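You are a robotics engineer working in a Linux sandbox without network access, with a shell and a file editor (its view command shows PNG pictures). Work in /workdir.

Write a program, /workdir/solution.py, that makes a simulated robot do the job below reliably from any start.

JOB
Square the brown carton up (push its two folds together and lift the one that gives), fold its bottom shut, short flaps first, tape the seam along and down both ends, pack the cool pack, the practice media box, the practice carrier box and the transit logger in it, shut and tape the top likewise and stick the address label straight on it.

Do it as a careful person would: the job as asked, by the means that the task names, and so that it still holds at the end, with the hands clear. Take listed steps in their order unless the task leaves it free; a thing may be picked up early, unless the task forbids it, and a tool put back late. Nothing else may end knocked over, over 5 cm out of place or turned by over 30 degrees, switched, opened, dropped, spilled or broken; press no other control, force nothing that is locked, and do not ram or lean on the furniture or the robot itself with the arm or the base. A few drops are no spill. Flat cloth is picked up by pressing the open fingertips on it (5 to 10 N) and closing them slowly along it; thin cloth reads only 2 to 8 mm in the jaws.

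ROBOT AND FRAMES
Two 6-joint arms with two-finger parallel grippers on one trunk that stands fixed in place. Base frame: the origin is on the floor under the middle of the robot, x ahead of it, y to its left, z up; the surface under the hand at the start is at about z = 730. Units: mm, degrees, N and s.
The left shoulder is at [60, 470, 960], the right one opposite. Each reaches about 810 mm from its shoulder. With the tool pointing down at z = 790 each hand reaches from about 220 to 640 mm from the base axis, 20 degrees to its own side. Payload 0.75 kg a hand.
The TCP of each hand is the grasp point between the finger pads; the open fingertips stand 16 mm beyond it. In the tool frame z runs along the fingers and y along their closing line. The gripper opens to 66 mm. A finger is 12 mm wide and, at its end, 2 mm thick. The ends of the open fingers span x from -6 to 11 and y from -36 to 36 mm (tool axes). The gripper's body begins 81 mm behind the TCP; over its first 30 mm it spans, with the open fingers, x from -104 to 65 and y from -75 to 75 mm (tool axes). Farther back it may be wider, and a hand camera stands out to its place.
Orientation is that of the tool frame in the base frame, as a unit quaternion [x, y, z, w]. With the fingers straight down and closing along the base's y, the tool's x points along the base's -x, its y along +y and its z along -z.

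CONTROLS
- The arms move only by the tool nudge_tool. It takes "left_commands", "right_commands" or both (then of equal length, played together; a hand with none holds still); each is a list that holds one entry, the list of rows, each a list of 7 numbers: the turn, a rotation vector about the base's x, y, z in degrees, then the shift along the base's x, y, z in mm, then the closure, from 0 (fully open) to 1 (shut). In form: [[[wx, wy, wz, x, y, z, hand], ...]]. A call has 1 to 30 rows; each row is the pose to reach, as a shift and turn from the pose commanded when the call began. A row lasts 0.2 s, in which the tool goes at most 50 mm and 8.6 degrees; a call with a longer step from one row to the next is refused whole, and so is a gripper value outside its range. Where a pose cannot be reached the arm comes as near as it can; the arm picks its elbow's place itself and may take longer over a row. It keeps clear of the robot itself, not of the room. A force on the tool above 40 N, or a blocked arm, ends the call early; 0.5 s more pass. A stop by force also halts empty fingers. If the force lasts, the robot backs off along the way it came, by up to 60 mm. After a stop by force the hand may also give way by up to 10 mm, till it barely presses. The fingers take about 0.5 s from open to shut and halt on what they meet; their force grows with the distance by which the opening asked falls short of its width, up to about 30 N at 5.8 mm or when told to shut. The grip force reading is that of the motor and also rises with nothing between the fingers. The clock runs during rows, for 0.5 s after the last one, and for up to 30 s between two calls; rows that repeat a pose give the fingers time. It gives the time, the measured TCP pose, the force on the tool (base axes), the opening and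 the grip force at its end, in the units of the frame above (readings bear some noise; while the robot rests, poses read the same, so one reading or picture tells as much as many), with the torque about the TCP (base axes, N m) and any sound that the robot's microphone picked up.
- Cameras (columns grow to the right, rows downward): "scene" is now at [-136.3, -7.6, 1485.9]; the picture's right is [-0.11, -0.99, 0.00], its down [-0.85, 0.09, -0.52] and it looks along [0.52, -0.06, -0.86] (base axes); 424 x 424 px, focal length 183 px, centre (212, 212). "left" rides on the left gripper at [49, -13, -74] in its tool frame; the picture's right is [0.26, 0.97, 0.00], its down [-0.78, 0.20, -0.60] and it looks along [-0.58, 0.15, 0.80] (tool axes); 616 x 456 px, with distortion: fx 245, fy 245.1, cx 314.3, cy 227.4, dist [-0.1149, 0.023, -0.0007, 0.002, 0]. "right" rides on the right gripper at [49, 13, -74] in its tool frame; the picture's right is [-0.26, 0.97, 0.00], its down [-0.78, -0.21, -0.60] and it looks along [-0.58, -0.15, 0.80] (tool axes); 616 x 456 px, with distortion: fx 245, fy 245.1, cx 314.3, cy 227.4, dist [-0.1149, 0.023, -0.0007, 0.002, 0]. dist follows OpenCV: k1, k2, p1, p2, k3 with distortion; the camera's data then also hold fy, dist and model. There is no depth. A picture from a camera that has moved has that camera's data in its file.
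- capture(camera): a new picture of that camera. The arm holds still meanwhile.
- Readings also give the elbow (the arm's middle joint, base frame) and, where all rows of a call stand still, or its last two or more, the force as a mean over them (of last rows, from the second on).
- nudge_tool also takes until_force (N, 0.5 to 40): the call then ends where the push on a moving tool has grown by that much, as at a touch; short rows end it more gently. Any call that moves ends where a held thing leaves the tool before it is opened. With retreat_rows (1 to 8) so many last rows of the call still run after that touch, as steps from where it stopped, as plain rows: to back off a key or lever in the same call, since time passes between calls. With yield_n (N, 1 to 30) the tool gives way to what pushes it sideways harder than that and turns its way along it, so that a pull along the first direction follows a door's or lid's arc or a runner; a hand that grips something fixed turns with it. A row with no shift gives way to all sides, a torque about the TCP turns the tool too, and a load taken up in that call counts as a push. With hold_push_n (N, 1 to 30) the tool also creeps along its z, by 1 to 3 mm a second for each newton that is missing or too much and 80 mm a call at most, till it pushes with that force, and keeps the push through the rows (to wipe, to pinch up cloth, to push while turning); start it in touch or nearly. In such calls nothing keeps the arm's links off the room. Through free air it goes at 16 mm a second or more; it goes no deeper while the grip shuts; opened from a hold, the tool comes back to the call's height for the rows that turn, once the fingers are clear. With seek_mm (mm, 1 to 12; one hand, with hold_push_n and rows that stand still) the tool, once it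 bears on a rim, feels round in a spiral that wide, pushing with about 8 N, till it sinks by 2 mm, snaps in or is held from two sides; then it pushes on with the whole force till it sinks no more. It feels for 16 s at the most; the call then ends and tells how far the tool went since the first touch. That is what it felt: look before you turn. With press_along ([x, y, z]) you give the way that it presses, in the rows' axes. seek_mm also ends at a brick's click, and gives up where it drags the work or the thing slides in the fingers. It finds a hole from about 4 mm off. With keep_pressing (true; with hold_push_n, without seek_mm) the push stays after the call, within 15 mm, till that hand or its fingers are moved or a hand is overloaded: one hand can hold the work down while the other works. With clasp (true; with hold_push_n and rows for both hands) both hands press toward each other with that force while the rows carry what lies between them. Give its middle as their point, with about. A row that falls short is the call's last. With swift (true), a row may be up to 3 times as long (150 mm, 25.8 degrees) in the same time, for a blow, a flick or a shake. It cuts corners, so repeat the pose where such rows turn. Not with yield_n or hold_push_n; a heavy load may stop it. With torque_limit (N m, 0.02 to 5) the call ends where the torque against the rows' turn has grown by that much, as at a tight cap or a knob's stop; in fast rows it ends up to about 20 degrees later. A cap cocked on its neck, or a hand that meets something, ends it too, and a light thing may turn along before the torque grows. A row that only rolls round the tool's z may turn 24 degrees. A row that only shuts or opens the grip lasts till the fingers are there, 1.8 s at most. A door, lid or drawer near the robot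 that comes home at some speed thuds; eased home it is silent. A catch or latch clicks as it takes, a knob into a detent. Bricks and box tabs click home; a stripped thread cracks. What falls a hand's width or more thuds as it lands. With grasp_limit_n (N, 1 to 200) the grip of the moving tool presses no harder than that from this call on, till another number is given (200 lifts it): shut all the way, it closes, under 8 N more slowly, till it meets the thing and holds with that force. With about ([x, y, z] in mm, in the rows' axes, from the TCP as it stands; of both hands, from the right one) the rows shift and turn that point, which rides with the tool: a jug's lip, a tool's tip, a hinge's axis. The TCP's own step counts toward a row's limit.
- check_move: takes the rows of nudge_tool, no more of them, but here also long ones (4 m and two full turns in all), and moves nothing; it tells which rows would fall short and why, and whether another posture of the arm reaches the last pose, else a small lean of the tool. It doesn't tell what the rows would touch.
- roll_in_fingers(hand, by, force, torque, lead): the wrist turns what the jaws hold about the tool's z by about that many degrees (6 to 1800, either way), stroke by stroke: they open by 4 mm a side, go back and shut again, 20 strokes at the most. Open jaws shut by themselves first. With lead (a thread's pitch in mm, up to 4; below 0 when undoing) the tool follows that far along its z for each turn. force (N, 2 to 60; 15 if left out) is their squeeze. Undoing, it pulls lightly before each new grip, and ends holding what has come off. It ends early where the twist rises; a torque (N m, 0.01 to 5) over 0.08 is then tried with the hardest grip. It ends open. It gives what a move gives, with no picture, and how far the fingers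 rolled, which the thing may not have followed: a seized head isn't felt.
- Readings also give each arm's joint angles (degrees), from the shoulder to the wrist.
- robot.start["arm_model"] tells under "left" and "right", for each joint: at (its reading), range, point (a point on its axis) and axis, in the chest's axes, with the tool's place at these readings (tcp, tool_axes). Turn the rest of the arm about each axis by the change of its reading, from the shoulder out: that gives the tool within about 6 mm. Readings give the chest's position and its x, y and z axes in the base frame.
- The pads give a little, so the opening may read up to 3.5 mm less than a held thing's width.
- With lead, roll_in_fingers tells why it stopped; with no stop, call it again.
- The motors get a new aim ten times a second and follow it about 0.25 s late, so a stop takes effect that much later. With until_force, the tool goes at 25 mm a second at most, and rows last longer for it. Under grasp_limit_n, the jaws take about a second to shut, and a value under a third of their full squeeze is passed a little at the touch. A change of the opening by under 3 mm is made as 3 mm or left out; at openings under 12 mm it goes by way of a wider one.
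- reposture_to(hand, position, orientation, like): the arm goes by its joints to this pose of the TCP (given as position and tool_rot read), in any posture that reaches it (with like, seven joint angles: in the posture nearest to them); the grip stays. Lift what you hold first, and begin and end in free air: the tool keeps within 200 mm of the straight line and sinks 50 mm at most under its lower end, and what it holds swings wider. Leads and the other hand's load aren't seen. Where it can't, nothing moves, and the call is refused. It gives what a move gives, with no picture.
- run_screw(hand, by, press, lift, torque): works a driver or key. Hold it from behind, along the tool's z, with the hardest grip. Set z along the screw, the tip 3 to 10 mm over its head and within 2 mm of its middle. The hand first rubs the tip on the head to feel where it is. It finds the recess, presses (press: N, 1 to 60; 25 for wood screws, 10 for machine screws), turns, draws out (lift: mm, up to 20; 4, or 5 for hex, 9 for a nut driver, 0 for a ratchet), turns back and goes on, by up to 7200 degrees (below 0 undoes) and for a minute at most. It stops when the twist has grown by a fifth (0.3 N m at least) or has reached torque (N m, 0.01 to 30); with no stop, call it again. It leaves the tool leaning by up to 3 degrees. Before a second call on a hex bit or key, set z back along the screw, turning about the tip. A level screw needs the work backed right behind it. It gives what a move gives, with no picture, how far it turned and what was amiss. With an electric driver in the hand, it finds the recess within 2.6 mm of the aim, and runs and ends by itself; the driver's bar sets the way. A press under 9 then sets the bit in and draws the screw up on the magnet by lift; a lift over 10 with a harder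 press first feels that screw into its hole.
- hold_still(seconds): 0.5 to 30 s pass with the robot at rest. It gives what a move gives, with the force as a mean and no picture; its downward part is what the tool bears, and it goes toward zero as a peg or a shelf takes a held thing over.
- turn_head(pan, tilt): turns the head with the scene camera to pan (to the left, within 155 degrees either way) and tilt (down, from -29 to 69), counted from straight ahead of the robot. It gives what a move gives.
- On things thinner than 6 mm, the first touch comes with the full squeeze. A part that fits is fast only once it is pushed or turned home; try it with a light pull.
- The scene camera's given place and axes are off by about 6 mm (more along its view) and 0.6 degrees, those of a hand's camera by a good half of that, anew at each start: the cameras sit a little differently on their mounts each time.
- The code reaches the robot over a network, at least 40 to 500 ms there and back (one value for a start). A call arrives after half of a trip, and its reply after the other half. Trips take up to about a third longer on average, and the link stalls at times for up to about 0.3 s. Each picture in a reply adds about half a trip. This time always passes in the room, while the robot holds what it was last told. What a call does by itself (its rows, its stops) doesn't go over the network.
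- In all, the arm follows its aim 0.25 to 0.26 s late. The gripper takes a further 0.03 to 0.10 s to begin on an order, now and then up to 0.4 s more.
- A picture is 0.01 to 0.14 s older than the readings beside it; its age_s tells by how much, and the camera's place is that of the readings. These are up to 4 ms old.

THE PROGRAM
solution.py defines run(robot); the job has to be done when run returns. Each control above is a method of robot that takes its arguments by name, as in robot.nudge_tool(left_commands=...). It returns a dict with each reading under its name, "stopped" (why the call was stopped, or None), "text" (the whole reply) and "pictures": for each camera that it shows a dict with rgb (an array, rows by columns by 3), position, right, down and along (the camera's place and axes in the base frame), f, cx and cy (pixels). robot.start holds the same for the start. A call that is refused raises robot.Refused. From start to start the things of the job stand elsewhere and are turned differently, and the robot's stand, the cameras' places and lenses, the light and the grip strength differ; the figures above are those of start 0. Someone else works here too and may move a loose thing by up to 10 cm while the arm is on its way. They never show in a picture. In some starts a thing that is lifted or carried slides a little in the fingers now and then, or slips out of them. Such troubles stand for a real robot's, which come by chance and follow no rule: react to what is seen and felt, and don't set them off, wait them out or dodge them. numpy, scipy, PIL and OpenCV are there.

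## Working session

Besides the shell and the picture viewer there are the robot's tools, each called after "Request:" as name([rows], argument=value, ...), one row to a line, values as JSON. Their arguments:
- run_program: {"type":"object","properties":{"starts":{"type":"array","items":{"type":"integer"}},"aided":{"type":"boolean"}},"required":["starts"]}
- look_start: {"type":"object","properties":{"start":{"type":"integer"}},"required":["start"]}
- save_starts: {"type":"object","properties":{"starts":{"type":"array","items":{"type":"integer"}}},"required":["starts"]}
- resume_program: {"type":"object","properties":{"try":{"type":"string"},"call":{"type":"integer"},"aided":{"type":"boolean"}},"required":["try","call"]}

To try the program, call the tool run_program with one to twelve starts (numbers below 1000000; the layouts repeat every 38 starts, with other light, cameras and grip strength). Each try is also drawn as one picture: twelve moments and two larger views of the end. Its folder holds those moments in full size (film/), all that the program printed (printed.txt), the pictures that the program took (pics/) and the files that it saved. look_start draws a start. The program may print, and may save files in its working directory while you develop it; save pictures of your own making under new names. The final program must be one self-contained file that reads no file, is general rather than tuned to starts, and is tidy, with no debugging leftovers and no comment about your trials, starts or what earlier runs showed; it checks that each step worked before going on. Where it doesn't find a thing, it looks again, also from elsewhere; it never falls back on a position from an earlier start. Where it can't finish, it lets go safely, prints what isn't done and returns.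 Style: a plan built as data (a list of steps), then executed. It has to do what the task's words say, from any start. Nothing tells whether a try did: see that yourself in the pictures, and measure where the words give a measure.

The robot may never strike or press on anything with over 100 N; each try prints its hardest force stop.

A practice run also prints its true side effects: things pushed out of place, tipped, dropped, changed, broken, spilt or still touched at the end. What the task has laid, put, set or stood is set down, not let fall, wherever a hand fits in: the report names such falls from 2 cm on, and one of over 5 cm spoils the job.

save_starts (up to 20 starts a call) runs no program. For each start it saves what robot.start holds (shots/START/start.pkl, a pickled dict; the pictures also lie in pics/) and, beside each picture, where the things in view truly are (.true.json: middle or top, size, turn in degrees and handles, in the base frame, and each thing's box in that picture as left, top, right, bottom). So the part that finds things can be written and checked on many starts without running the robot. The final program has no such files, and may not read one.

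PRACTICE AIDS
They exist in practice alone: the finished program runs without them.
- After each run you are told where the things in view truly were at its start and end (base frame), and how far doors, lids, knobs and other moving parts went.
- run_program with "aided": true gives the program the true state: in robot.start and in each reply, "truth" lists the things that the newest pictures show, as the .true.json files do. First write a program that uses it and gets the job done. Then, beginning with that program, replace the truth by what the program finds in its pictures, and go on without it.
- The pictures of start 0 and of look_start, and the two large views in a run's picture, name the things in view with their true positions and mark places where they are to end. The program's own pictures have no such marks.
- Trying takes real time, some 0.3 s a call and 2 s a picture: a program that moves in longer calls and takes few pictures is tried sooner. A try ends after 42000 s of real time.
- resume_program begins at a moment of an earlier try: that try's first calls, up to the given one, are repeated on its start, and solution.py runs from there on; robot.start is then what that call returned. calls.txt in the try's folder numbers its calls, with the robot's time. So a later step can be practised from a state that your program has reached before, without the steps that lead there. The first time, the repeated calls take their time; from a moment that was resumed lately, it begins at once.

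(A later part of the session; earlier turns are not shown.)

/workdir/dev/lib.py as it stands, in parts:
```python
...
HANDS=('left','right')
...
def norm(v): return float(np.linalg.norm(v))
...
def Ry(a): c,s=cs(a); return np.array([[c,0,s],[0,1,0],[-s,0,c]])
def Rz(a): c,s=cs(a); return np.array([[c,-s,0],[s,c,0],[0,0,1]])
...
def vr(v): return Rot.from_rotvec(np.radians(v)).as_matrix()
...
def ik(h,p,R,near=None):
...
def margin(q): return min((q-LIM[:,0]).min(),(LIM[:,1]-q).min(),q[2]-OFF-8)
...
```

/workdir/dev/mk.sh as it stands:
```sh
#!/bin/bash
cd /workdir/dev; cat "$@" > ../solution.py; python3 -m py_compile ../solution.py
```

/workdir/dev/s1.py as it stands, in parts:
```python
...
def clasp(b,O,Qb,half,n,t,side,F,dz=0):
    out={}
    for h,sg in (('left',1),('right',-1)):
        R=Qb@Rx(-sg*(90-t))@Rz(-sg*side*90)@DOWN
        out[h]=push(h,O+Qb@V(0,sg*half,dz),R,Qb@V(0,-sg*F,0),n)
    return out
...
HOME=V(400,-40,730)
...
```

```bash
cd /workdir && cat dev/lib.py && cat dev/s1.py && cat dev/r.py
```

```text
import numpy as np, cv2, pickle, time
from scipy.spatial.transform import Rotation as Rot
np.set_printoptions(precision=1, suppress=True, linewidth=200)
HANDS=('left','right')
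SH={'left':np.array([60.,470,960]),'right':np.array([60.,-470,960])}
L1,L2,L3=305.9,300.,199.7
OFF=11.25
LIM=np.array([[-175,175],[-104,70],[2,178],[-175,175],[-105,126],[-175,175.]])
def V(*a): return np.array(a,float)
X,Y,Z=np.eye(3)
def norm(v): return float(np.linalg.norm(v))
def unit(v): v=np.asarray(v,float); return v/np.linalg.norm(v)
def rot(axis,a): return Rot.from_rotvec(unit(axis)*np.radians(a)).as_matrix()
def cs(a): return np.cos(np.radians(a)),np.sin(np.radians(a))
def Rx(a): c,s=cs(a); return np.array([[1,0,0],[0,c,-s],[0,s,c]])
def Ry(a): c,s=cs(a); return np.array([[c,0,s],[0,1,0],[-s,0,c]])
def Rz(a): c,s=cs(a); return np.array([[c,-s,0],[s,c,0],[0,0,1]])
def rv(R): return np.degrees(Rot.from_matrix(R).as_rotvec())
def vr(v): return Rot.from_rotvec(np.radians(v)).as_matrix()
def frame(z,y=None,x=None):
    z=unit(z)
    if y is not None:
        x=unit(np.cross(y,z)); y=np.cross(z,x)
    else:
        y=unit(np.cross(z,x)); x=np.cross(y,z)
    return np.column_stack([x,y,z])
DOWN=frame((0,0,-1),(0,1,0))
def fk(h,q):
    sg=-1 if h=='left' else 1
    R1=Rz(sg*q[0]); R3=R1@Ry(q[1]+q[2]); R=R3@Rz(sg*q[3])@Ry(q[4])@Rz(sg*q[5])
    return SH[h]+(R1@Ry(q[1]+OFF))[:,2]*L1+R3[:,2]*L2+R[:,2]*L3,R
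def ik(h,p,R,near=None):
    sg=-1 if h=='left' else 1
    w=p-R[:,2]*L3-SH[h]
    yaw=np.degrees(np.arctan2(w[1],w[0])); r=np.hypot(w[0],w[1]); d=np.linalg.norm(w)
    el=np.degrees(np.arccos(np.clip((d*d-L1*L1-L2*L2)/(2*L1*L2),-1,1)))
    a=np.degrees(np.arctan2(r,w[2]))-np.degrees(np.arctan2(L2*np.sin(np.radians(el)),L1+L2*np.cos(np.radians(el))))
    M=(Rz(yaw)@Ry(a+el)).T@R
    out=[]
    for s in (1,-1):
        b=s*np.degrees(np.arccos(np.clip(M[2,2],-1,1)))
        c=np.degrees(np.arctan2(s*M[1,2],s*M[0,2])); e=np.degrees(np.arctan2(s*M[2,1],-s*M[2,0]))
        out.append(np.array([sg*yaw,a-OFF,el+OFF,sg*c,b,sg*e]))
    return out[0] if near is None else min(out,key=lambda q:abs(q-near).sum())
def margin(q): return min((q-LIM[:,0]).min(),(LIM[:,1]-q).min(),q[2]-OFF-8)
OFFS={'left':V(.07,-.1,-.09,1.68,-2.09,-1),'right':V(-1.7,-.21,.28,2.61,.99,-.12)}
class Bot:
    def __init__(s,robot):
        s.r=robot; s.log=[]; s.off=dict(OFFS); s.take(robot.start)
        s.cp={h:s.p[h].copy() for h in HANDS}; s.cR={h:s.R[h].copy() for h in HANDS}
        s.g={h:(0. if s.gap[h]>64 else 1. if s.gf[h]>5 else 1-s.gap[h]/66) for h in HANDS}
    def shift(s,h,p,R,sg):
        q=ik(h,p,R,s.q[h]); p0,R0=fk(h,q); p1,R1=fk(h,q+sg*s.off[h])
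        return p+p1-p0,R1@R0.T@R
    def take(s,o):
        s.o=o; s.q={h:np.delete(V(*o[h+'_joint angles']),2) for h in HANDS}; s.p={}; s.R={}; s.raw={}
        for h in HANDS:
            s.raw[h]=V(*o[h+'_position']),Rot.from_quat(o[h+'_tool_rot']).as_matrix()
            s.p[h],s.R[h]=s.shift(h,*s.raw[h],1)
        s.f={h:V(*o[h+'_ft_force']) for h in HANDS}
        s.gap={h:o[h+'_finger_gap'] for h in HANDS}
        s.gf={h:o[h+'_grip_force'] for h in HANDS}
        for k,v in o.items():
            if 'sound' in k or 'heard' in k: print('SOUND',v)
    def show(s,tag='',hands=HANDS):
        for h in ([hands] if isinstance(hands,str) else hands):
            print(f"{tag} t={s.o['clock']:.0f} {h[0]} p={s.p[h]} e={s.p[h]-s.cp[h]} er={rv(s.R[h]@s.cR[h].T)} f={s.f[h]} gap={s.gap[h]} q={s.q[h].round().astype(int)}",(s.o.get('stopped') or '')[:90])
    def go(s,v=40,w=7,hold=0,**kw):
        """left/right: list of (p,R,g) waypoints of equal length."""
        W={h:kw.pop(h) for h in HANDS if h in kw}
        W={h:(x if isinstance(x,list) else [x]) for h,x in W.items()}
        cur={h:(s.cp[h],s.cR[h],s.g[h]) for h in W}
        rows={h:[] for h in W}
        for i in range(len(next(iter(W.values())))):
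            tg={h:tuple(c if a is None else a for a,c in zip(tuple(W[h][i])+(None,)*(3-len(W[h][i])),cur[h])) for h in W}
            n=max(int(np.ceil(max(norm(tg[h][0]-cur[h][0])/v,norm(rv(tg[h][1]@cur[h][1].T))/w,1e-3))) for h in W)
            for h in W:
                d=rv(tg[h][1]@cur[h][1].T)
                for k in range(1,n+1):
                    rows[h].append((cur[h][0]+(tg[h][0]-cur[h][0])*k/n,vr(d*k/n)@cur[h][1],tg[h][2]))
            cur=tg
        for h in W:
            rows[h]+=[rows[h][-1]]*hold
            m=min(margin(ik(h,p,R,s.q[h])) for p,R,g in rows[h])
            if m<1: print('LIMIT',h,m,ik(h,*rows[h][-1][:2],s.q[h]))
        N=len(next(iter(rows.values())))
        for i in range(0,N,30):
            cmd={}
            for h in W:
                p0,R0=s.shift(h,s.cp[h],s.cR[h],-1); cmd[h+'_commands']=[[]]
                for p,R,g in rows[h][i:i+30]:
                    p,R=s.shift(h,p,R,-1); cmd[h+'_commands'][0].append([*map(float,rv(R@R0.T)),*map(float,p-p0),float(g)])
            s.take(s.r.nudge_tool(**cmd,**kw))
            for h in W: s.cp[h],s.cR[h],s.g[h]=rows[h][i:i+30][-1]
            if not s.o['stopped']:
                for h in W: s.log.append((h,ik(h,*s.shift(h,s.cp[h],s.cR[h],-1),s.q[h]),s.q[h],s.f[h],V(*s.o[h+'_moment']),ik(h,*s.raw[h],s.q[h])))
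            if s.o['stopped']:
                'changed by as much' in s.o['stopped'] or print('STOP',s.o['stopped'][:90])
                for h in W: s.cp[h],s.cR[h]=s.p[h].copy(),s.R[h].copy()
                return s.o['stopped']
    def settle(s,hands=HANDS,tol=1.5,n=3,axes=None):
        hands=[hands] if isinstance(hands,str) else hands
        for i in range(n):
            W={}
            for h in hands:
                e=s.cp[h]-s.p[h]; r=rv(s.cR[h]@s.R[h].T)
                if axes is not None: e=e*axes
                if norm(e)>tol or norm(r)>tol*.6: W[h]=(s.cp[h]+e*.9,vr(r*.9)@s.cR[h])
            if not W: break
            keep=dict(s.cp),dict(s.cR); s.go(**W); s.cp,s.cR=keep
    def jump(s,h,p,R,like=None):
        q=ik(h,p,R,like)-s.off[h]; pp,RR=fk(h,q)
        s.take(s.r.reposture_to(hand=h,position=list(pp),orientation=list(Rot.from_matrix(RR).as_quat()),like=list(np.insert(q,2,0))))
        s.cp[h],s.cR[h]=p,R
    def cap(s,cam='scene'):
        o=s.r.capture(camera=cam); s.truth={t['name']:t for t in o.get('truth',[])}
        return o['pictures'][cam]
    def box(s,tag='',cam='scene'):
        s.cap(cam); T=s.truth; c=T.get('brown carton')
        print(tag,'BOX',c and (c['centre'],c['yaw'],c['tilt']),' '.join(''.join(w[0] for w in n.split()[2:])+'=%d'%t['now'] for n,t in sorted(T.items(),key=lambda a:a[0].split()[::-1]) if 'now' in t and (t['now']>1 or t['now']<-1)))
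CAMP={'left':V(49,-13,-74),'right':V(49,13,-74)}
CAMA={'left':V(-.58,.15,.80),'right':V(-.58,-.15,.80)}
CAMR={'left':V(.26,.97,0),'right':V(-.26,.97,0)}
def aim(h,eye,target,right):
    Rc=frame(V(*target)-V(*eye),x=right); Rt=frame(CAMA[h],x=CAMR[h]); R=Rc@Rt.T
    return V(*eye)-R@CAMP[h],R
def tip(p,R,g=None): return (V(*p)-R[:,2]*16,R,g)
def jac(h,q):
    p,R=fk(h,q); J=[]
    for d in np.eye(6)*.01:
        a,B=fk(h,q+d); J.append(np.r_[(a-p)/1000,np.radians(rv(B@R.T))]/np.radians(.01))
    return np.array(J).T
KP=V(70,170,190,65,90,30)
def give(h,p,R,F,near=None):
    q=ik(h,p,R,near); return fk(h,q+np.degrees(jac(h,q)[:3].T@F/KP))
def push(h,p,R,F=(0,0,0),g=None): return (*give(h,V(*p)-R[:,2]*16,R,V(*F)),g)
def tz(b,h): return b.p[h]+b.R[h][:,2]*16
def ang(b,tag='',full=False):
    b.cap(); T=b.truth; c=T.get('brown carton',{})
    a=[180-T[k]['now'] if 'back' in k else T[k]['now'] for k in ('brown carton back wall','brown carton left wall','brown carton right wall') if k in T]
    fl=' '.join(''.join(w[0] for w in n.split()[2:4])+'=%d'%t['now'] for n,t in sorted(T.items(),key=lambda a:a[0].split()[::-1]) if 'flap' in n and abs(t['now'])>1.5)
    print(tag,a and round(a[0],1),fl,*[c.get(k,'') for k in ('centre','yaw','tilt')],*([tz(b,'left'),tz(b,'right'),b.f['left'].round(),b.f['right'].round()] if full else []),(b.o['stopped'] or '')[:40])
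    return a[0] if a else None
def where(b):
    b.cap(); t=b.truth['brown carton inside']; Q=Rz(t['yaw']+90); return V(*t['top'][:2],0)+Q@V(45,0,0),Q
def touch(b,h,d=25): b.go(**{h:(b.cp[h]-Z*d,)},until_force=5,v=3); return tz(b,h)[2]
def pose(b,cams=('scene',)):
    T={}
    for c in cams: b.cap(c); T.update(b.truth)
    th=[180-t['now'] if 'back' in n else t['now'] for n,t in T.items() if n.endswith('wall')]; th=th[0] if th else 90
    c_,s=cs(th); M={'front':V(0,75*c_,-75*s-1.75),'back':V(0,-75*c_,75*s+1.75),'left':V(0,110+1.75*s,1.75*c_),'right':V(0,-110-1.75*s,-1.75*c_)}
    A=[];B=[]
    for n,t in T.items():
        w=n.split()
        if n=='brown carton': A.append(M['front']); B.append(t['centre'])
        elif w[-1]=='wall': A.append(M[w[2]]); B.append(t['centre'])
        elif w[-1]=='flap': A.append(M[w[2]]+X*(1 if w[3]=='top' else -1)*(50.75 if w[2] in('front','back') else 47)); B.append(t['pivot'])
    A=np.array(A);B=np.array(B,float); R=Rot.align_vectors(B-B.mean(0),A-A.mean(0))[0].as_matrix()
    O=B.mean(0)-R@A.mean(0); yaw=np.degrees(np.arctan2(-R[0,1],R[1,1]))
    fl=' '.join(''.join(w[0] for w in n.split()[2:4])+'=%d'%t['now'] for n,t in sorted(T.items(),key=lambda a:a[0].split()[::-1]) if 'flap' in n and abs(t['now'])>1.5)
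    b.desc=f"O={O} yaw={yaw:.1f} u={R[:,0]*57.3} th={th:.1f} {fl}"
    return O,Rz(yaw),th
def rep(b,tag,full=False):
    r=pose(b); print(tag,b.desc,*([tz(b,'left'),tz(b,'right'),b.f['left'].round(),b.f['right'].round()] if full else []),(b.o['stopped'] or '')[:40]); return r
def buckle(b,tl=18,F=19,first=True):
    c,Q=where(b); W=lambda y,z,x=0:c+Q@V(x,y,z); L=lambda h:Q.T@(tz(b,h)-c)
    RL0=Q@Rx(-5)@Rz(90)@DOWN; RL=Q@Rx(-tl)@Rz(90)@DOWN; RR=lambda t=0:Q@Rx(t)@Rz(-90)@DOWN
    if first:
        b.go(left=[(V(350,250,950),DOWN),tip(W(124,850),RL0),tip(W(124,750),RL0)],right=[(V(350,-300,950),DOWN),tip(W(-279,850),RR()),tip(W(-279,760),RR())]); b.settle()
        b.go(left=[tip(W(124,740),RL0),tip(W(160,740),RL0)],v=10)
    for k in range(4):
        b.go(left=tip(W(124,740),RL),right=tip(W(-279,740),RR())); b.settle()
        b.go(left=push('left',W(124,728),RL,Q@V(0,0,-10)),right=push('right',W(-279,728),RR(),Q@V(0,0,-7)),v=4); yl=L('left')[1]; z=L('right')[2]
        b.go(left=push('left',W(yl,728),RL,Q@V(0,-5,-12)),right=push('right',W(yl-387,728),RR(),Q@V(0,9,-7)),v=5)
        yr=L('right')[1]; print(z,L('left'),L('right'))
        b.go(left=push('left',W(yl,730),RL,Q@V(0,-F*.6,-13)),right=push('right',W(yr,729),RR(),Q@V(0,F,-6)),v=5); yr=L('right')[1]; print(L('right'))
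        for lift in (25,45,70):
            b.go(right=push('right',W(yr+lift**2/500,730+lift),RR(),Q@V(0,F,2)),v=3 if lift<50 else 4); th=ang(b,f"{lift} {L('left')} {L('right')}")
        if th>10: return th,W,Q,yl,yr,RL,RR
        b.go(right=[tip(W(yr,735),RR()),tip(W(yr-15,740),RR())],v=8); b.go(left=tip(W(yl+5,740),RL)); c,Q=where(b)
    raise SystemExit
def square(b):
    th,W,Q,yl,yr,RL,RR=buckle(b)
    RL=Q@Rx(-28)@Rz(90)@DOWN
    def C(th): c_,s=cs(th); return W(yr+150*(1-c_),730+150*s-th*.1)
    b.go(left=push('left',W(yl,730),RL,Q@V(0,-1,-6)),right=push('right',C(38),RR(),Q@V(0,2,0)),v=8)
    b.go(right=[tip(C(a),RR()) for a in (45,55,65,75,84)],v=12); b.settle('right'); ang(b,84,1)
    P=C(84)-Q@X*34; Rv=lambda psi,t=20:Q@Rz(psi-90)@Rx(t)@DOWN
    fin=lambda p,R,F=(0,0,0):push('right',p+R[:,1]*34,R,Q@V(*F))
    b.go(right=[fin(P,Rv(0,22))]+[fin(P+Q@Y*12*(1-cs(a)[0]),Rv(a,22)) for a in (22,45,67,90)],w=5); b.settle('right'); ang(b,'yaw',1)
    P=P+Q@Y*12
    b.go(right=fin(P-Z*10,Rv(90),(0,0,-6)),v=3); ang(b,'press',1); b.cap('right')
    b.go(left=[tip(tz(b,'left')+Q@V(0,12,8),RL),tip(tz(b,'left')+Q@V(0,70,70),RL),tip(tz(b,'left')+Q@V(0,180,200),RL)],v=20); th=ang(b,'free',1)
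    P=tz(b,'right')-b.R['right'][:,1]*34
    A=lambda a:P+Q@V(0,150*(cs(th)[0]-cs(a)[0]),150*(cs(a)[1]-cs(th)[1]))
    top=120
    b.go(right=[fin(A(a),Rv(90),(0,1,-6*np.clip((top-a)/30,0,1))) for a in np.linspace(th,top,8)],v=8); ang(b,top,1)
    b.go(right=[fin(A(top-10)+Z*8,Rv(90)),fin(A(95)+Z*25-Q@Y*15,Rv(90)),fin(A(90)+Z*40-Q@Y*80,Rv(90))],v=12); th=ang(b,'rel',1)
    if abs(th-90)>15: raise SystemExit
def clasp(b,O,Qb,half,n,t,side,F,dz=0):
    out={}
    for h,sg in (('left',1),('right',-1)):
        R=Qb@Rx(-sg*(90-t))@Rz(-sg*side*90)@DOWN
        out[h]=push(h,O+Qb@V(0,sg*half,dz),R,Qb@V(0,-sg*F,0),n)
    return out
def path(ps): return {h:[p[h] for p in ps] for h in HANDS}
HOME=V(400,-40,730)
def stand(b):
    O,Q,th=rep(b,'start')
    b.go(**path([clasp(b,O+Z*90,Q,170,0,30,1,0,12),clasp(b,O,Q,140,0,25,1,0,12)])); b.settle()
    b.go(**clasp(b,O,Q,116,0,25,1,7,12),v=6); rep(b,'clasp',1)
    A=HOME+Z*175
    b.go(**path([clasp(b,O+Z*30,Q,116,0,25,1,7,12)]+[clasp(b,A,Ry(a),116,0,25,1,7,12) for a in range(0,91,15)]),v=15,w=5); rep(b,'turned',1)
    b.go(**clasp(b,HOME+Z*135,Ry(90),116,0,25,1,7,12),v=10); b.settle(axes=V(1,0,1));rep(b,'low',1)
    b.go(**clasp(b,HOME+Z*123,Ry(90),116,0,25,1,7,12),v=4); rep(b,'down',1)
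    b.go(**path([clasp(b,HOME+Z*123,Ry(90),150,0,25,1,0,12),clasp(b,HOME+Z*250,Ry(90),220,0,25,1,0,12)]),v=15); rep(b,'free',1)
def shorts(b,H):
    O,Q,th=rep(b,'start'); O=V(*O[:2],H)
    def at(a,r,t=35,out=0):
        c,s=cs(a); return {h:tip(O+Q@V(0,sg*(111.75-r*s+(8+out)*c),r*c+(5+out)*s),Q@Rx(-sg*t)@Rz(-sg*90)@DOWN,0) for h,sg in (('left',1),('right',-1))}
    b.go(**path([at(0,90,out=50),at(0,45,out=20)])); b.settle()
    for a in (45,90,120,135,150):
        b.go(**path([at(x,45) for x in np.linspace(a-30 if a<130 else a-15,a,4)]),v=8); b.settle(n=1); rep(b,a,1)
        if a>=120:
            b.go(**path([at(x,45) for x in np.linspace(a,50,5)]),v=12); rep(b,'rel')
    b.go(**path([at(30,70),at(20,150,out=80)]),v=20); rep(b,'end'); b.cap('left')
def run(robot):
    b=Bot(robot); stand(b); shorts(b,730+125+47)
```

Request:
resume_program(try="024_start3", call=41, aided=true)

```text
start 3: the program crashed; ended at 102 s after 21 calls; force stops 0; side effects: none; picture: runs/025_start3/film.png
truly, at the start (base frame, mm): brown carton middle [420.0, -15.0, 732.0], turned -90.0 degrees; cool pack middle [367.0, 174.0, 742.0], turned 162.0 degrees; brown carton inside top [375.0, -15.0, 808.0], turned -90.0 degrees; practice media box middle [363.0, 392.0, 749.0], turned -106.0 degrees; practice carrier box middle [549.0, 256.0, 743.0], turned -108.0 degrees; transit logger middle [432.0, 276.0, 739.0], turned 107.0 degrees; address label middle [375.0, -535.0, 806.0], turned -90.0 degrees; brown carton back bottom flap middle [331.0, -165.0, 741.0], turned to 0.0 degrees (shut 90.0, open 0.0); brown carton back wall middle [420.0, -165.0, 741.0], turned to 178.0 degrees (shut 90.0, open 0.0); brown carton front bottom flap middle [331.0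, -15.0, 732.0], turned to 0.0 degrees (shut 90.0, open 0.0); brown carton left bottom flap middle [335.0, 20.0, 738.0], turned to 0.0 degrees (shut 90.0, open 0.0); brown carton left wall middle [420.0, 20.0, 738.0], turned to 2.0 degrees (shut 90.0, open 0.0); brown carton back top flap middle [509.0, -165.0, 741.0], turned to 0.0 degrees (shut 90.0, open 0.0); brown carton front top flap middle [509.0, -15.0, 732.0], turned to 0.0 degrees (shut 90.0, open 0.0); brown carton left top flap middle [505.0, 20.0, 738.0], turned to 0.0 degrees (shut 90.0, open 0.0); blue tape gun middle [444.0, -391.0, 759.0], turned 10.0 degrees
truly, at the end (base frame, mm): brown carton middle [393.0, -12.0, 732.0], turned -96.0 degrees; cool pack middle [367.0, 191.0, 742.0], turned 166.0 degrees; practice media box middle [363.0, 392.0, 749.0], turned -106.0 degrees; practice carrier box middle [549.0, 256.0, 743.0], turned -108.0 degrees; transit logger middle [432.0, 276.0, 739.0], turned 107.0 degrees; address label middle [375.0, -535.0, 806.0], turned -90.0 degrees; brown carton right wall middle [380.0, -128.0, 808.0], turned to 85.7 degrees (shut 90.0, open 0.0); brown carton right bottom flap middle [295.0, -119.0, 808.0], turned to 0.0 degrees (shut 90.0, open 0.0); brown carton right top flap middle [464.0, -138.0, 808.0], turned to 0.0 degrees (shut 90.0, open 0.0); brown carton back wall middle [391.0, -23.0, 885.0], turned to 94.3 degrees (shut 90.0, open 0.0); brown carton back bottom flap middle [303.0, -13.0, 885.0], turned to 0.0 degrees (shut 90.0, open 0.0); brown carton back top flap middle [480.0, -32.0, 885.0], turned to 0.0 degrees (shut 90.0, open 0.0); brown carton left wall middle [404.0, 94.0, 809.0], turned to 85.7 degrees (shut 90.0, open 0.0); brown carton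 left bottom flap middle [320.0, 103.0, 809.0], turned to -0.0 degrees (shut 90.0, open 0.0); brown carton left top flap middle [489.0, 85.0, 809.0], turned to 0.0 degrees (shut 90.0, open 0.0); blue tape gun middle [444.0, -391.0, 759.0], turned 10.0 degrees
truly, parts that move: brown carton back bottom flap turns from 90 (shut) to 0 (open) degrees: 0 at the start, 0 to 0 on the way, 0 at the end; brown carton back wall turns from 90 (shut) to 0 (open) degrees: 178 at the start, 89.3 to 178 on the way, 94.3 at the end; brown carton front bottom flap turns from 90 (shut) to 0 (open) degrees: 0 at the start, 0 to 0.5 on the way, 0.5 at the end; brown carton left bottom flap turns from 90 (shut) to 0 (open) degrees: 0 at the start, 0 to 0 on the way, -0 at the end; brown carton left wall turns from 90 (shut) to 0 (open) degrees: 2 at the start, 2 to 90.7 on the way, 85.7 at the end; brown carton back top flap turns from 90 (shut) to 0 (open) degrees: 0 at the start, 0 to 0 on the way, 0 at the end; brown carton front top flap turns from 90 (shut) to 0 (open) degrees: 0 at the start, 0 to 0 on the way, 0 at the end; brown carton left top flap turns from 90 (shut) to 0 (open) degrees: 0 at the start, 0 to 0 on the way, 0 at the end
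start O=[392.  -17.2 808.5] yaw=-6.3 u=[56.9 -6.3  0.1] th=85.7  
LIMIT left -2.776589753561126 [  22.6   37.9  107.9   88.2   60.5 -141.8]
LIMIT right -3.2188508970096734 [ 22.6  60.9 101.3 -83.1 -75.5 -10.4]
LIMIT right -4.406893915491736 [ 22.5  58.9 104.1 -81.6 -73.7  -8.5]
LIMIT right -3.0030857120851238 [ 22.3  57.  106.4  99.4  72.8 173.2]
clasp O=[392.  -17.2 808.5] yaw=-6.3 u=[57.  -6.3  0. ] th=85.7  [401.8 198.3 921.5] [ 374.1 -171.8  905.4] [ 2. -0.  1.] [-5. -3.  1.] 
turned O=[392.  -17.2 808.5] yaw=-6.3 u=[57.  -6.3  0. ] th=85.7  [400.3 197.6 922.4] [ 374.1 -171.7  910.8] [ 3. -1. -1.] [ 1.  0. -5.] 
LIMIT right -11.442820256051107 [ 24.4  81.4  68.1 126.1 127.7  -1.6]
LIMIT right -9.808225069448596 [ 23.1  79.8  68.  121.3 125.9  -6.1]
LIMIT right -9.065475011521627 [ 22.6  79.1  68.2 118.8 125.3  -8.5]
low O=[392.  -17.2 808.5] yaw=-6.3 u=[57.  -6.3  0. ] th=85.7  [398.5 200.7 882.5] [ 378.  -168.1  877.8] [-4.  1.  1.] [-6. -2.  3.] 
down O=[392.  -17.2 808.5] yaw=-6.3 u=[57.  -6.3  0. ] th=85.7  [399.8 200.4 872.1] [ 379.7 -167.8  868.1] [0. 0. 3.] [-2. -1.  2.] 
free O=[392.  -17.2 808.5] yaw=-6.3 u=[56.9 -6.3  0.1] th=85.7  [410.2 298.  946.5] [ 389.5 -267.7  961.5] [ 1. -1. -4.] [ 1.  1. -4.] 
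start O=[392.  -17.2 808.5] yaw=-6.3 u=[56.9 -6.3  0.1] th=85.7  
LIMIT left -4.831257782243057 [ 49.5  24.1  99.8 -84.6 -14.1 179.8]
Traceback (most recent call last):
  File "solution.py", line 228, in run
    b=Bot(robot); stand(b); shorts(b,730+125+47)
                            ~~~~~~^^^^^^^^^^^^^^
  File "solution.py", line 221, in shorts
    b.go(**path([at(0,90,out=50),at(0,45,out=20)])); b.settle()
                                                     ~~~~~~~~^^
  File "solution.py", line 110, in settle
    keep=dict(s.cp),dict(s.cR); s.go(**W); s.cp,s.cR=keep
                                ~~~~^^^^^
  File "solution.py", line 93, in go
    s.take(s.r.nudge_tool(**cmd,**kw))
           ~~~~~~~~~~~~~~^^^^^^^^^^^^
Refused: row 16 steps farther than a row can; nothing moved
```

View /workdir/runs/025_start3/film.png

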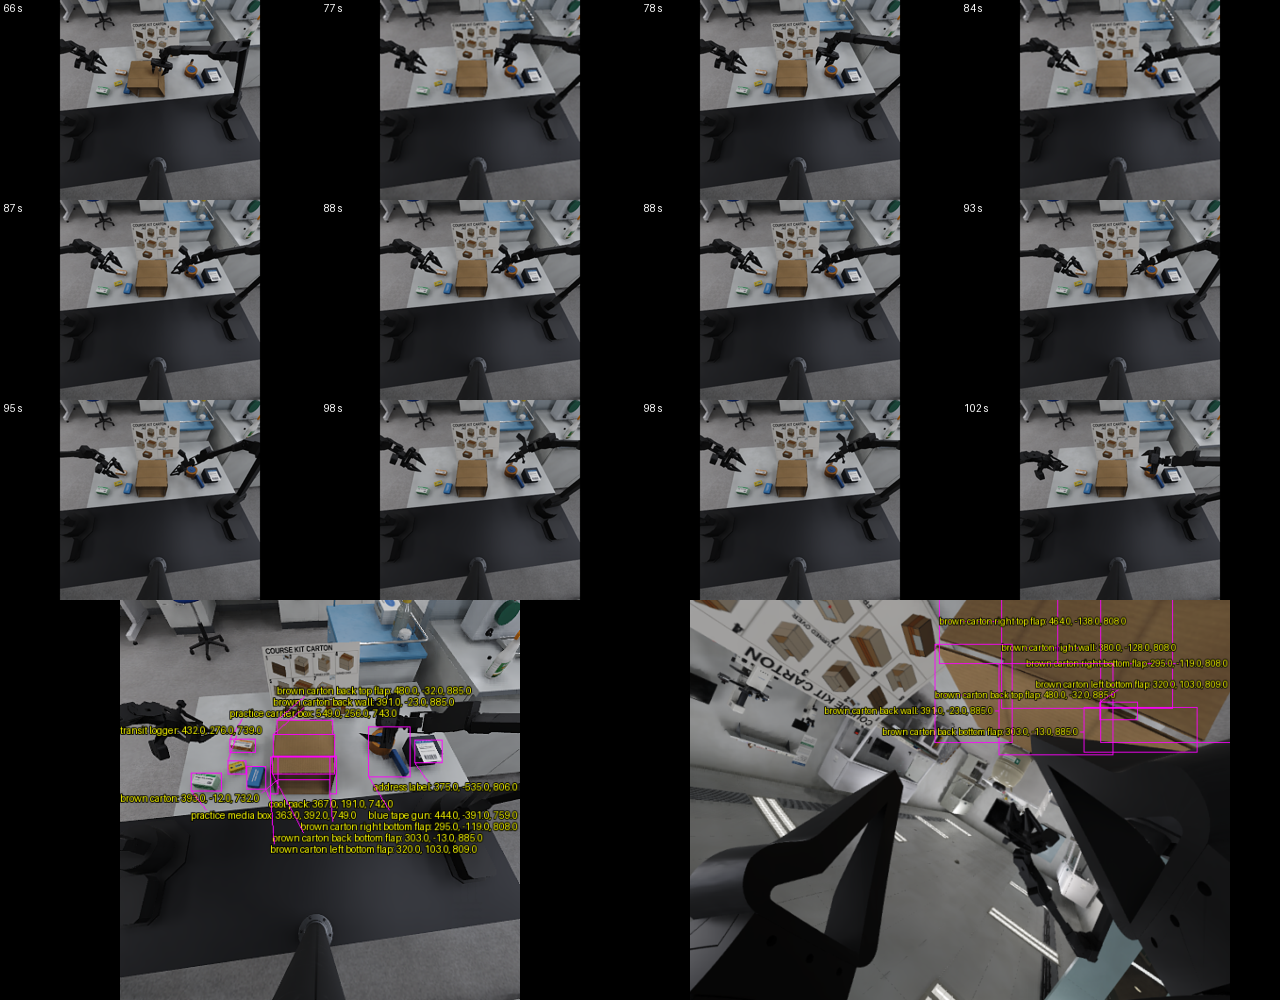

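```bash
cd /workdir && cat runs/025_start3/calls.txt | cut -c1-400 | tail -25; ls runs/025_start3
```

```text
37 59.5 s capture
38 66.3 s nudge_tool
39 70.0 s nudge_tool
40 76.8 s nudge_tool
41 78.1 s nudge_tool
42 78.3 s capture
43 81.9 s nudge_tool
44 82.8 s nudge_tool
45 83.8 s nudge_tool
46 84.7 s nudge_tool
47 86.5 s nudge_tool
48 86.7 s capture
49 87.7 s nudge_tool
50 87.9 s capture
51 89.7 s nudge_tool
52 90.9 s nudge_tool
53 91.8 s nudge_tool
54 92.7 s nudge_tool
55 92.9 s capture
56 94.3 s nudge_tool
57 94.5 s capture
58 97.8 s nudge_tool
59 98.0 s capture
60 98.2 s capture
61 101.5 s nudge_tool
calls.txt
film
film.png
pics
printed.txt
solution.py
```

```bash
cd /workdir && cat > tmp/t1.py <<'E'
exec(open('dev/lib.py').read()); exec(open('dev/s1.py').read())
for side in (1,-1):
  for t in (25,):
    print('side',side,t)
    for a in (-180,-135,-90,-45,0,45,90):
        c=clasp(None,HOME+Z*175,Ry(a),116,0,t,side,0,12)
        print(a,[ (ik(h,*c[h][:2]).round(), c[h][1][:,0].round(1),c[h][1][:,2].round(1)) for h in HANDS])
E
python3 tmp/t1.py
```

```text
side 1 25
-180 [(array([ 30.,  56., 102., 127., 103.,  19.]), array([0. , 0.4, 0.9]), array([-0. , -0.9,  0.4])), (array([ 19.,  54., 110., 115., 109.,  16.]), array([ 0. , -0.4,  0.9]), array([0. , 0.9, 0.4]))]
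-135 [(array([ 37.,  47., 119., 147.,  96.,  56.]), array([0.6, 0.4, 0.6]), array([ 0.3, -0.9,  0.3])), (array([ 24.,  45., 128., 134., 102.,  53.]), array([ 0.6, -0.4,  0.6]), array([0.3, 0.9, 0.3]))]
-90 [(array([ 40.,  31., 129., 154.,  72.,  99.]), array([0.9, 0.4, 0. ]), array([ 0.4, -0.9,  0. ])), (array([ 27.,  28., 138., 141.,  79.,  99.]), array([ 0.9, -0.4, -0. ]), array([ 0.4,  0.9, -0. ]))]
-45 [(array([ 37.,  20., 125., 130.,  46., 160.]), array([ 0.6,  0.4, -0.6]), array([ 0.3, -0.9, -0.3])), (array([ 24.,  15., 133., 119.,  54., 161.]), array([ 0.6, -0.4, -0.6]), array([ 0.3,  0.9, -0.3]))]
0 [(array([  30.,   23.,  109.,   90.,   52., -126.]), array([-0. ,  0.4, -0.9]), array([ 0. , -0.9, -0.4])), (array([  19.,   19.,  118.,   85.,   59., -131.]), array([-0. , -0.4, -0.9]), array([-0. ,  0.9, -0.4]))]
45 [(array([ 26.,  36.,  93.,  81.,  73., -79.]), array([-0.6,  0.4, -0.6]), array([-0.3, -0.9, -0.3])), (array([ 16.,  32., 101.,  76.,  80., -84.]), array([-0.6, -0.4, -0.6]), array([-0.3,  0.9, -0.3]))]
90 [(array([ 24.,  49.,  84.,  89.,  91., -43.]), array([-0.9,  0.4,  0. ]), array([-0.4, -0.9,  0. ])), (array([ 15.,  46.,  92.,  83.,  97., -48.]), array([-0.9, -0.4, -0. ]), array([-0.4,  0.9,  0. ]))]
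side -1 25
-180 [(array([  30.,   56.,  102.,  127.,  103., -161.]), array([-0. , -0.4, -0.9]), array([-0. , -0.9,  0.4])), (array([  19.,   54.,  110.,  115.,  109., -164.]), array([-0. ,  0.4, -0.9]), array([0. , 0.9, 0.4]))]
-135 [(array([  37.,   47.,  119.,  147.,   96., -124.]), array([-0.6, -0.4, -0.6]), array([ 0.3, -0.9,  0.3])), (array([  24.,   45.,  128.,  134.,  102., -127.]), array([-0.6,  0.4, -0.6]), array([0.3, 0.9, 0.3]))]
-90 [(array([ 40.,  31., 129., 154.,  72., -81.]), array([-0.9, -0.4, -0. ]), array([ 0.4, -0.9,  0. ])), (array([ 27.,  28., 138., 141.,  79., -81.]), array([-0.9,  0.4,  0. ]), array([ 0.4,  0.9, -0. ]))]
-45 [(array([ 37.,  20., 125., 130.,  46., -20.]), array([-0.6, -0.4,  0.6]), array([ 0.3, -0.9, -0.3])), (array([ 24.,  15., 133., 119.,  54., -19.]), array([-0.6,  0.4,  0.6]), array([ 0.3,  0.9, -0.3]))]
0 [(array([ 30.,  23., 109.,  90.,  52.,  54.]), array([ 0. , -0.4,  0.9]), array([ 0. , -0.9, -0.4])), (array([ 19.,  19., 118.,  85.,  59.,  49.]), array([-0. ,  0.4,  0.9]), array([-0. ,  0.9, -0.4]))]
45 [(array([ 26.,  36.,  93.,  81.,  73., 101.]), array([ 0.6, -0.4,  0.6]), array([-0.3, -0.9, -0.3])), (array([ 16.,  32., 101.,  76.,  80.,  96.]), array([0.6, 0.4, 0.6]), array([-0.3,  0.9, -0.3]))]
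90 [(array([ 24.,  49.,  84.,  89.,  91., 137.]), array([ 0.9, -0.4,  0. ]), array([-0.4, -0.9,  0. ])), (array([ 15.,  46.,  92.,  83.,  97., 132.]), array([0.9, 0.4, 0. ]), array([-0.4,  0.9,  0. ]))]
```

```bash
cd /workdir && python3 - <<'E'
s=open('dev/lib.py').read()
old=s[s.index("            n=max(int(np.ceil(max(norm(tg[h][0]"):s.index("            cur=tg\n")]
new='''            tw={}
            for h in W:
                sw,t=split(cur[h][1],tg[h][1]); best=None
                for t2 in ([t] if abs(t)<25 and norm(sw)<40 else (t,t-360*np.sign(t))):
                    q=qq[h]; m=99
                    for k in np.linspace(0,1,13)[1:]:
                        q1=ik(h,cur[h][0]+(tg[h][0]-cur[h][0])*k,vr(sw*k)@cur[h][1]@Rz(t2*k),q); m=min(m,margin(q1),70-abs(q1-q).max()); q=q1
                    if best is None or m>best[0]+3 and best[0]<3: best=m,t2,q
                tw[h]=sw,best[1]; qq[h]=best[2]
            n=max(int(np.ceil(max(norm(tg[h][0]-cur[h][0])/v,np.hypot(norm(tw[h][0]),tw[h][1])/w,1e-3))) for h in W)
            for h in W:
                for k in range(1,n+1):
                    rows[h].append((cur[h][0]+(tg[h][0]-cur[h][0])*k/n,vr(tw[h][0]*k/n)@cur[h][1]@Rz(tw[h][1]*k/n),tg[h][2]))
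'''
s=s.replace(old,new).replace("        rows={h:[] for h in W}\n","        rows={h:[] for h in W}; qq=dict(s.q)\n")
s=s.replace("class Bot:","""def split(R0,R1):
    ax=np.cross(R0[:,2],R1[:,2]); sw=ax/(norm(ax)+1e-12)*np.degrees(np.arctan2(norm(ax),R0[:,2]@R1[:,2]))
    M=(vr(sw)@R0).T@R1; return sw,np.degrees(np.arctan2(M[1,0],M[0,0]))
class Bot:""")
s=s.replace("            if s.o['stopped']:\n                'changed","            if 'short' in s.o['text']: print('TEXT',[l for l in s.o['text'].splitlines() if 'short' in l])\n            if s.o['stopped']:\n                'changed")
open('dev/lib.py','w').write(s)
E
dev/mk.sh lib.py s1.py r.py
```

```text
(no output)
```

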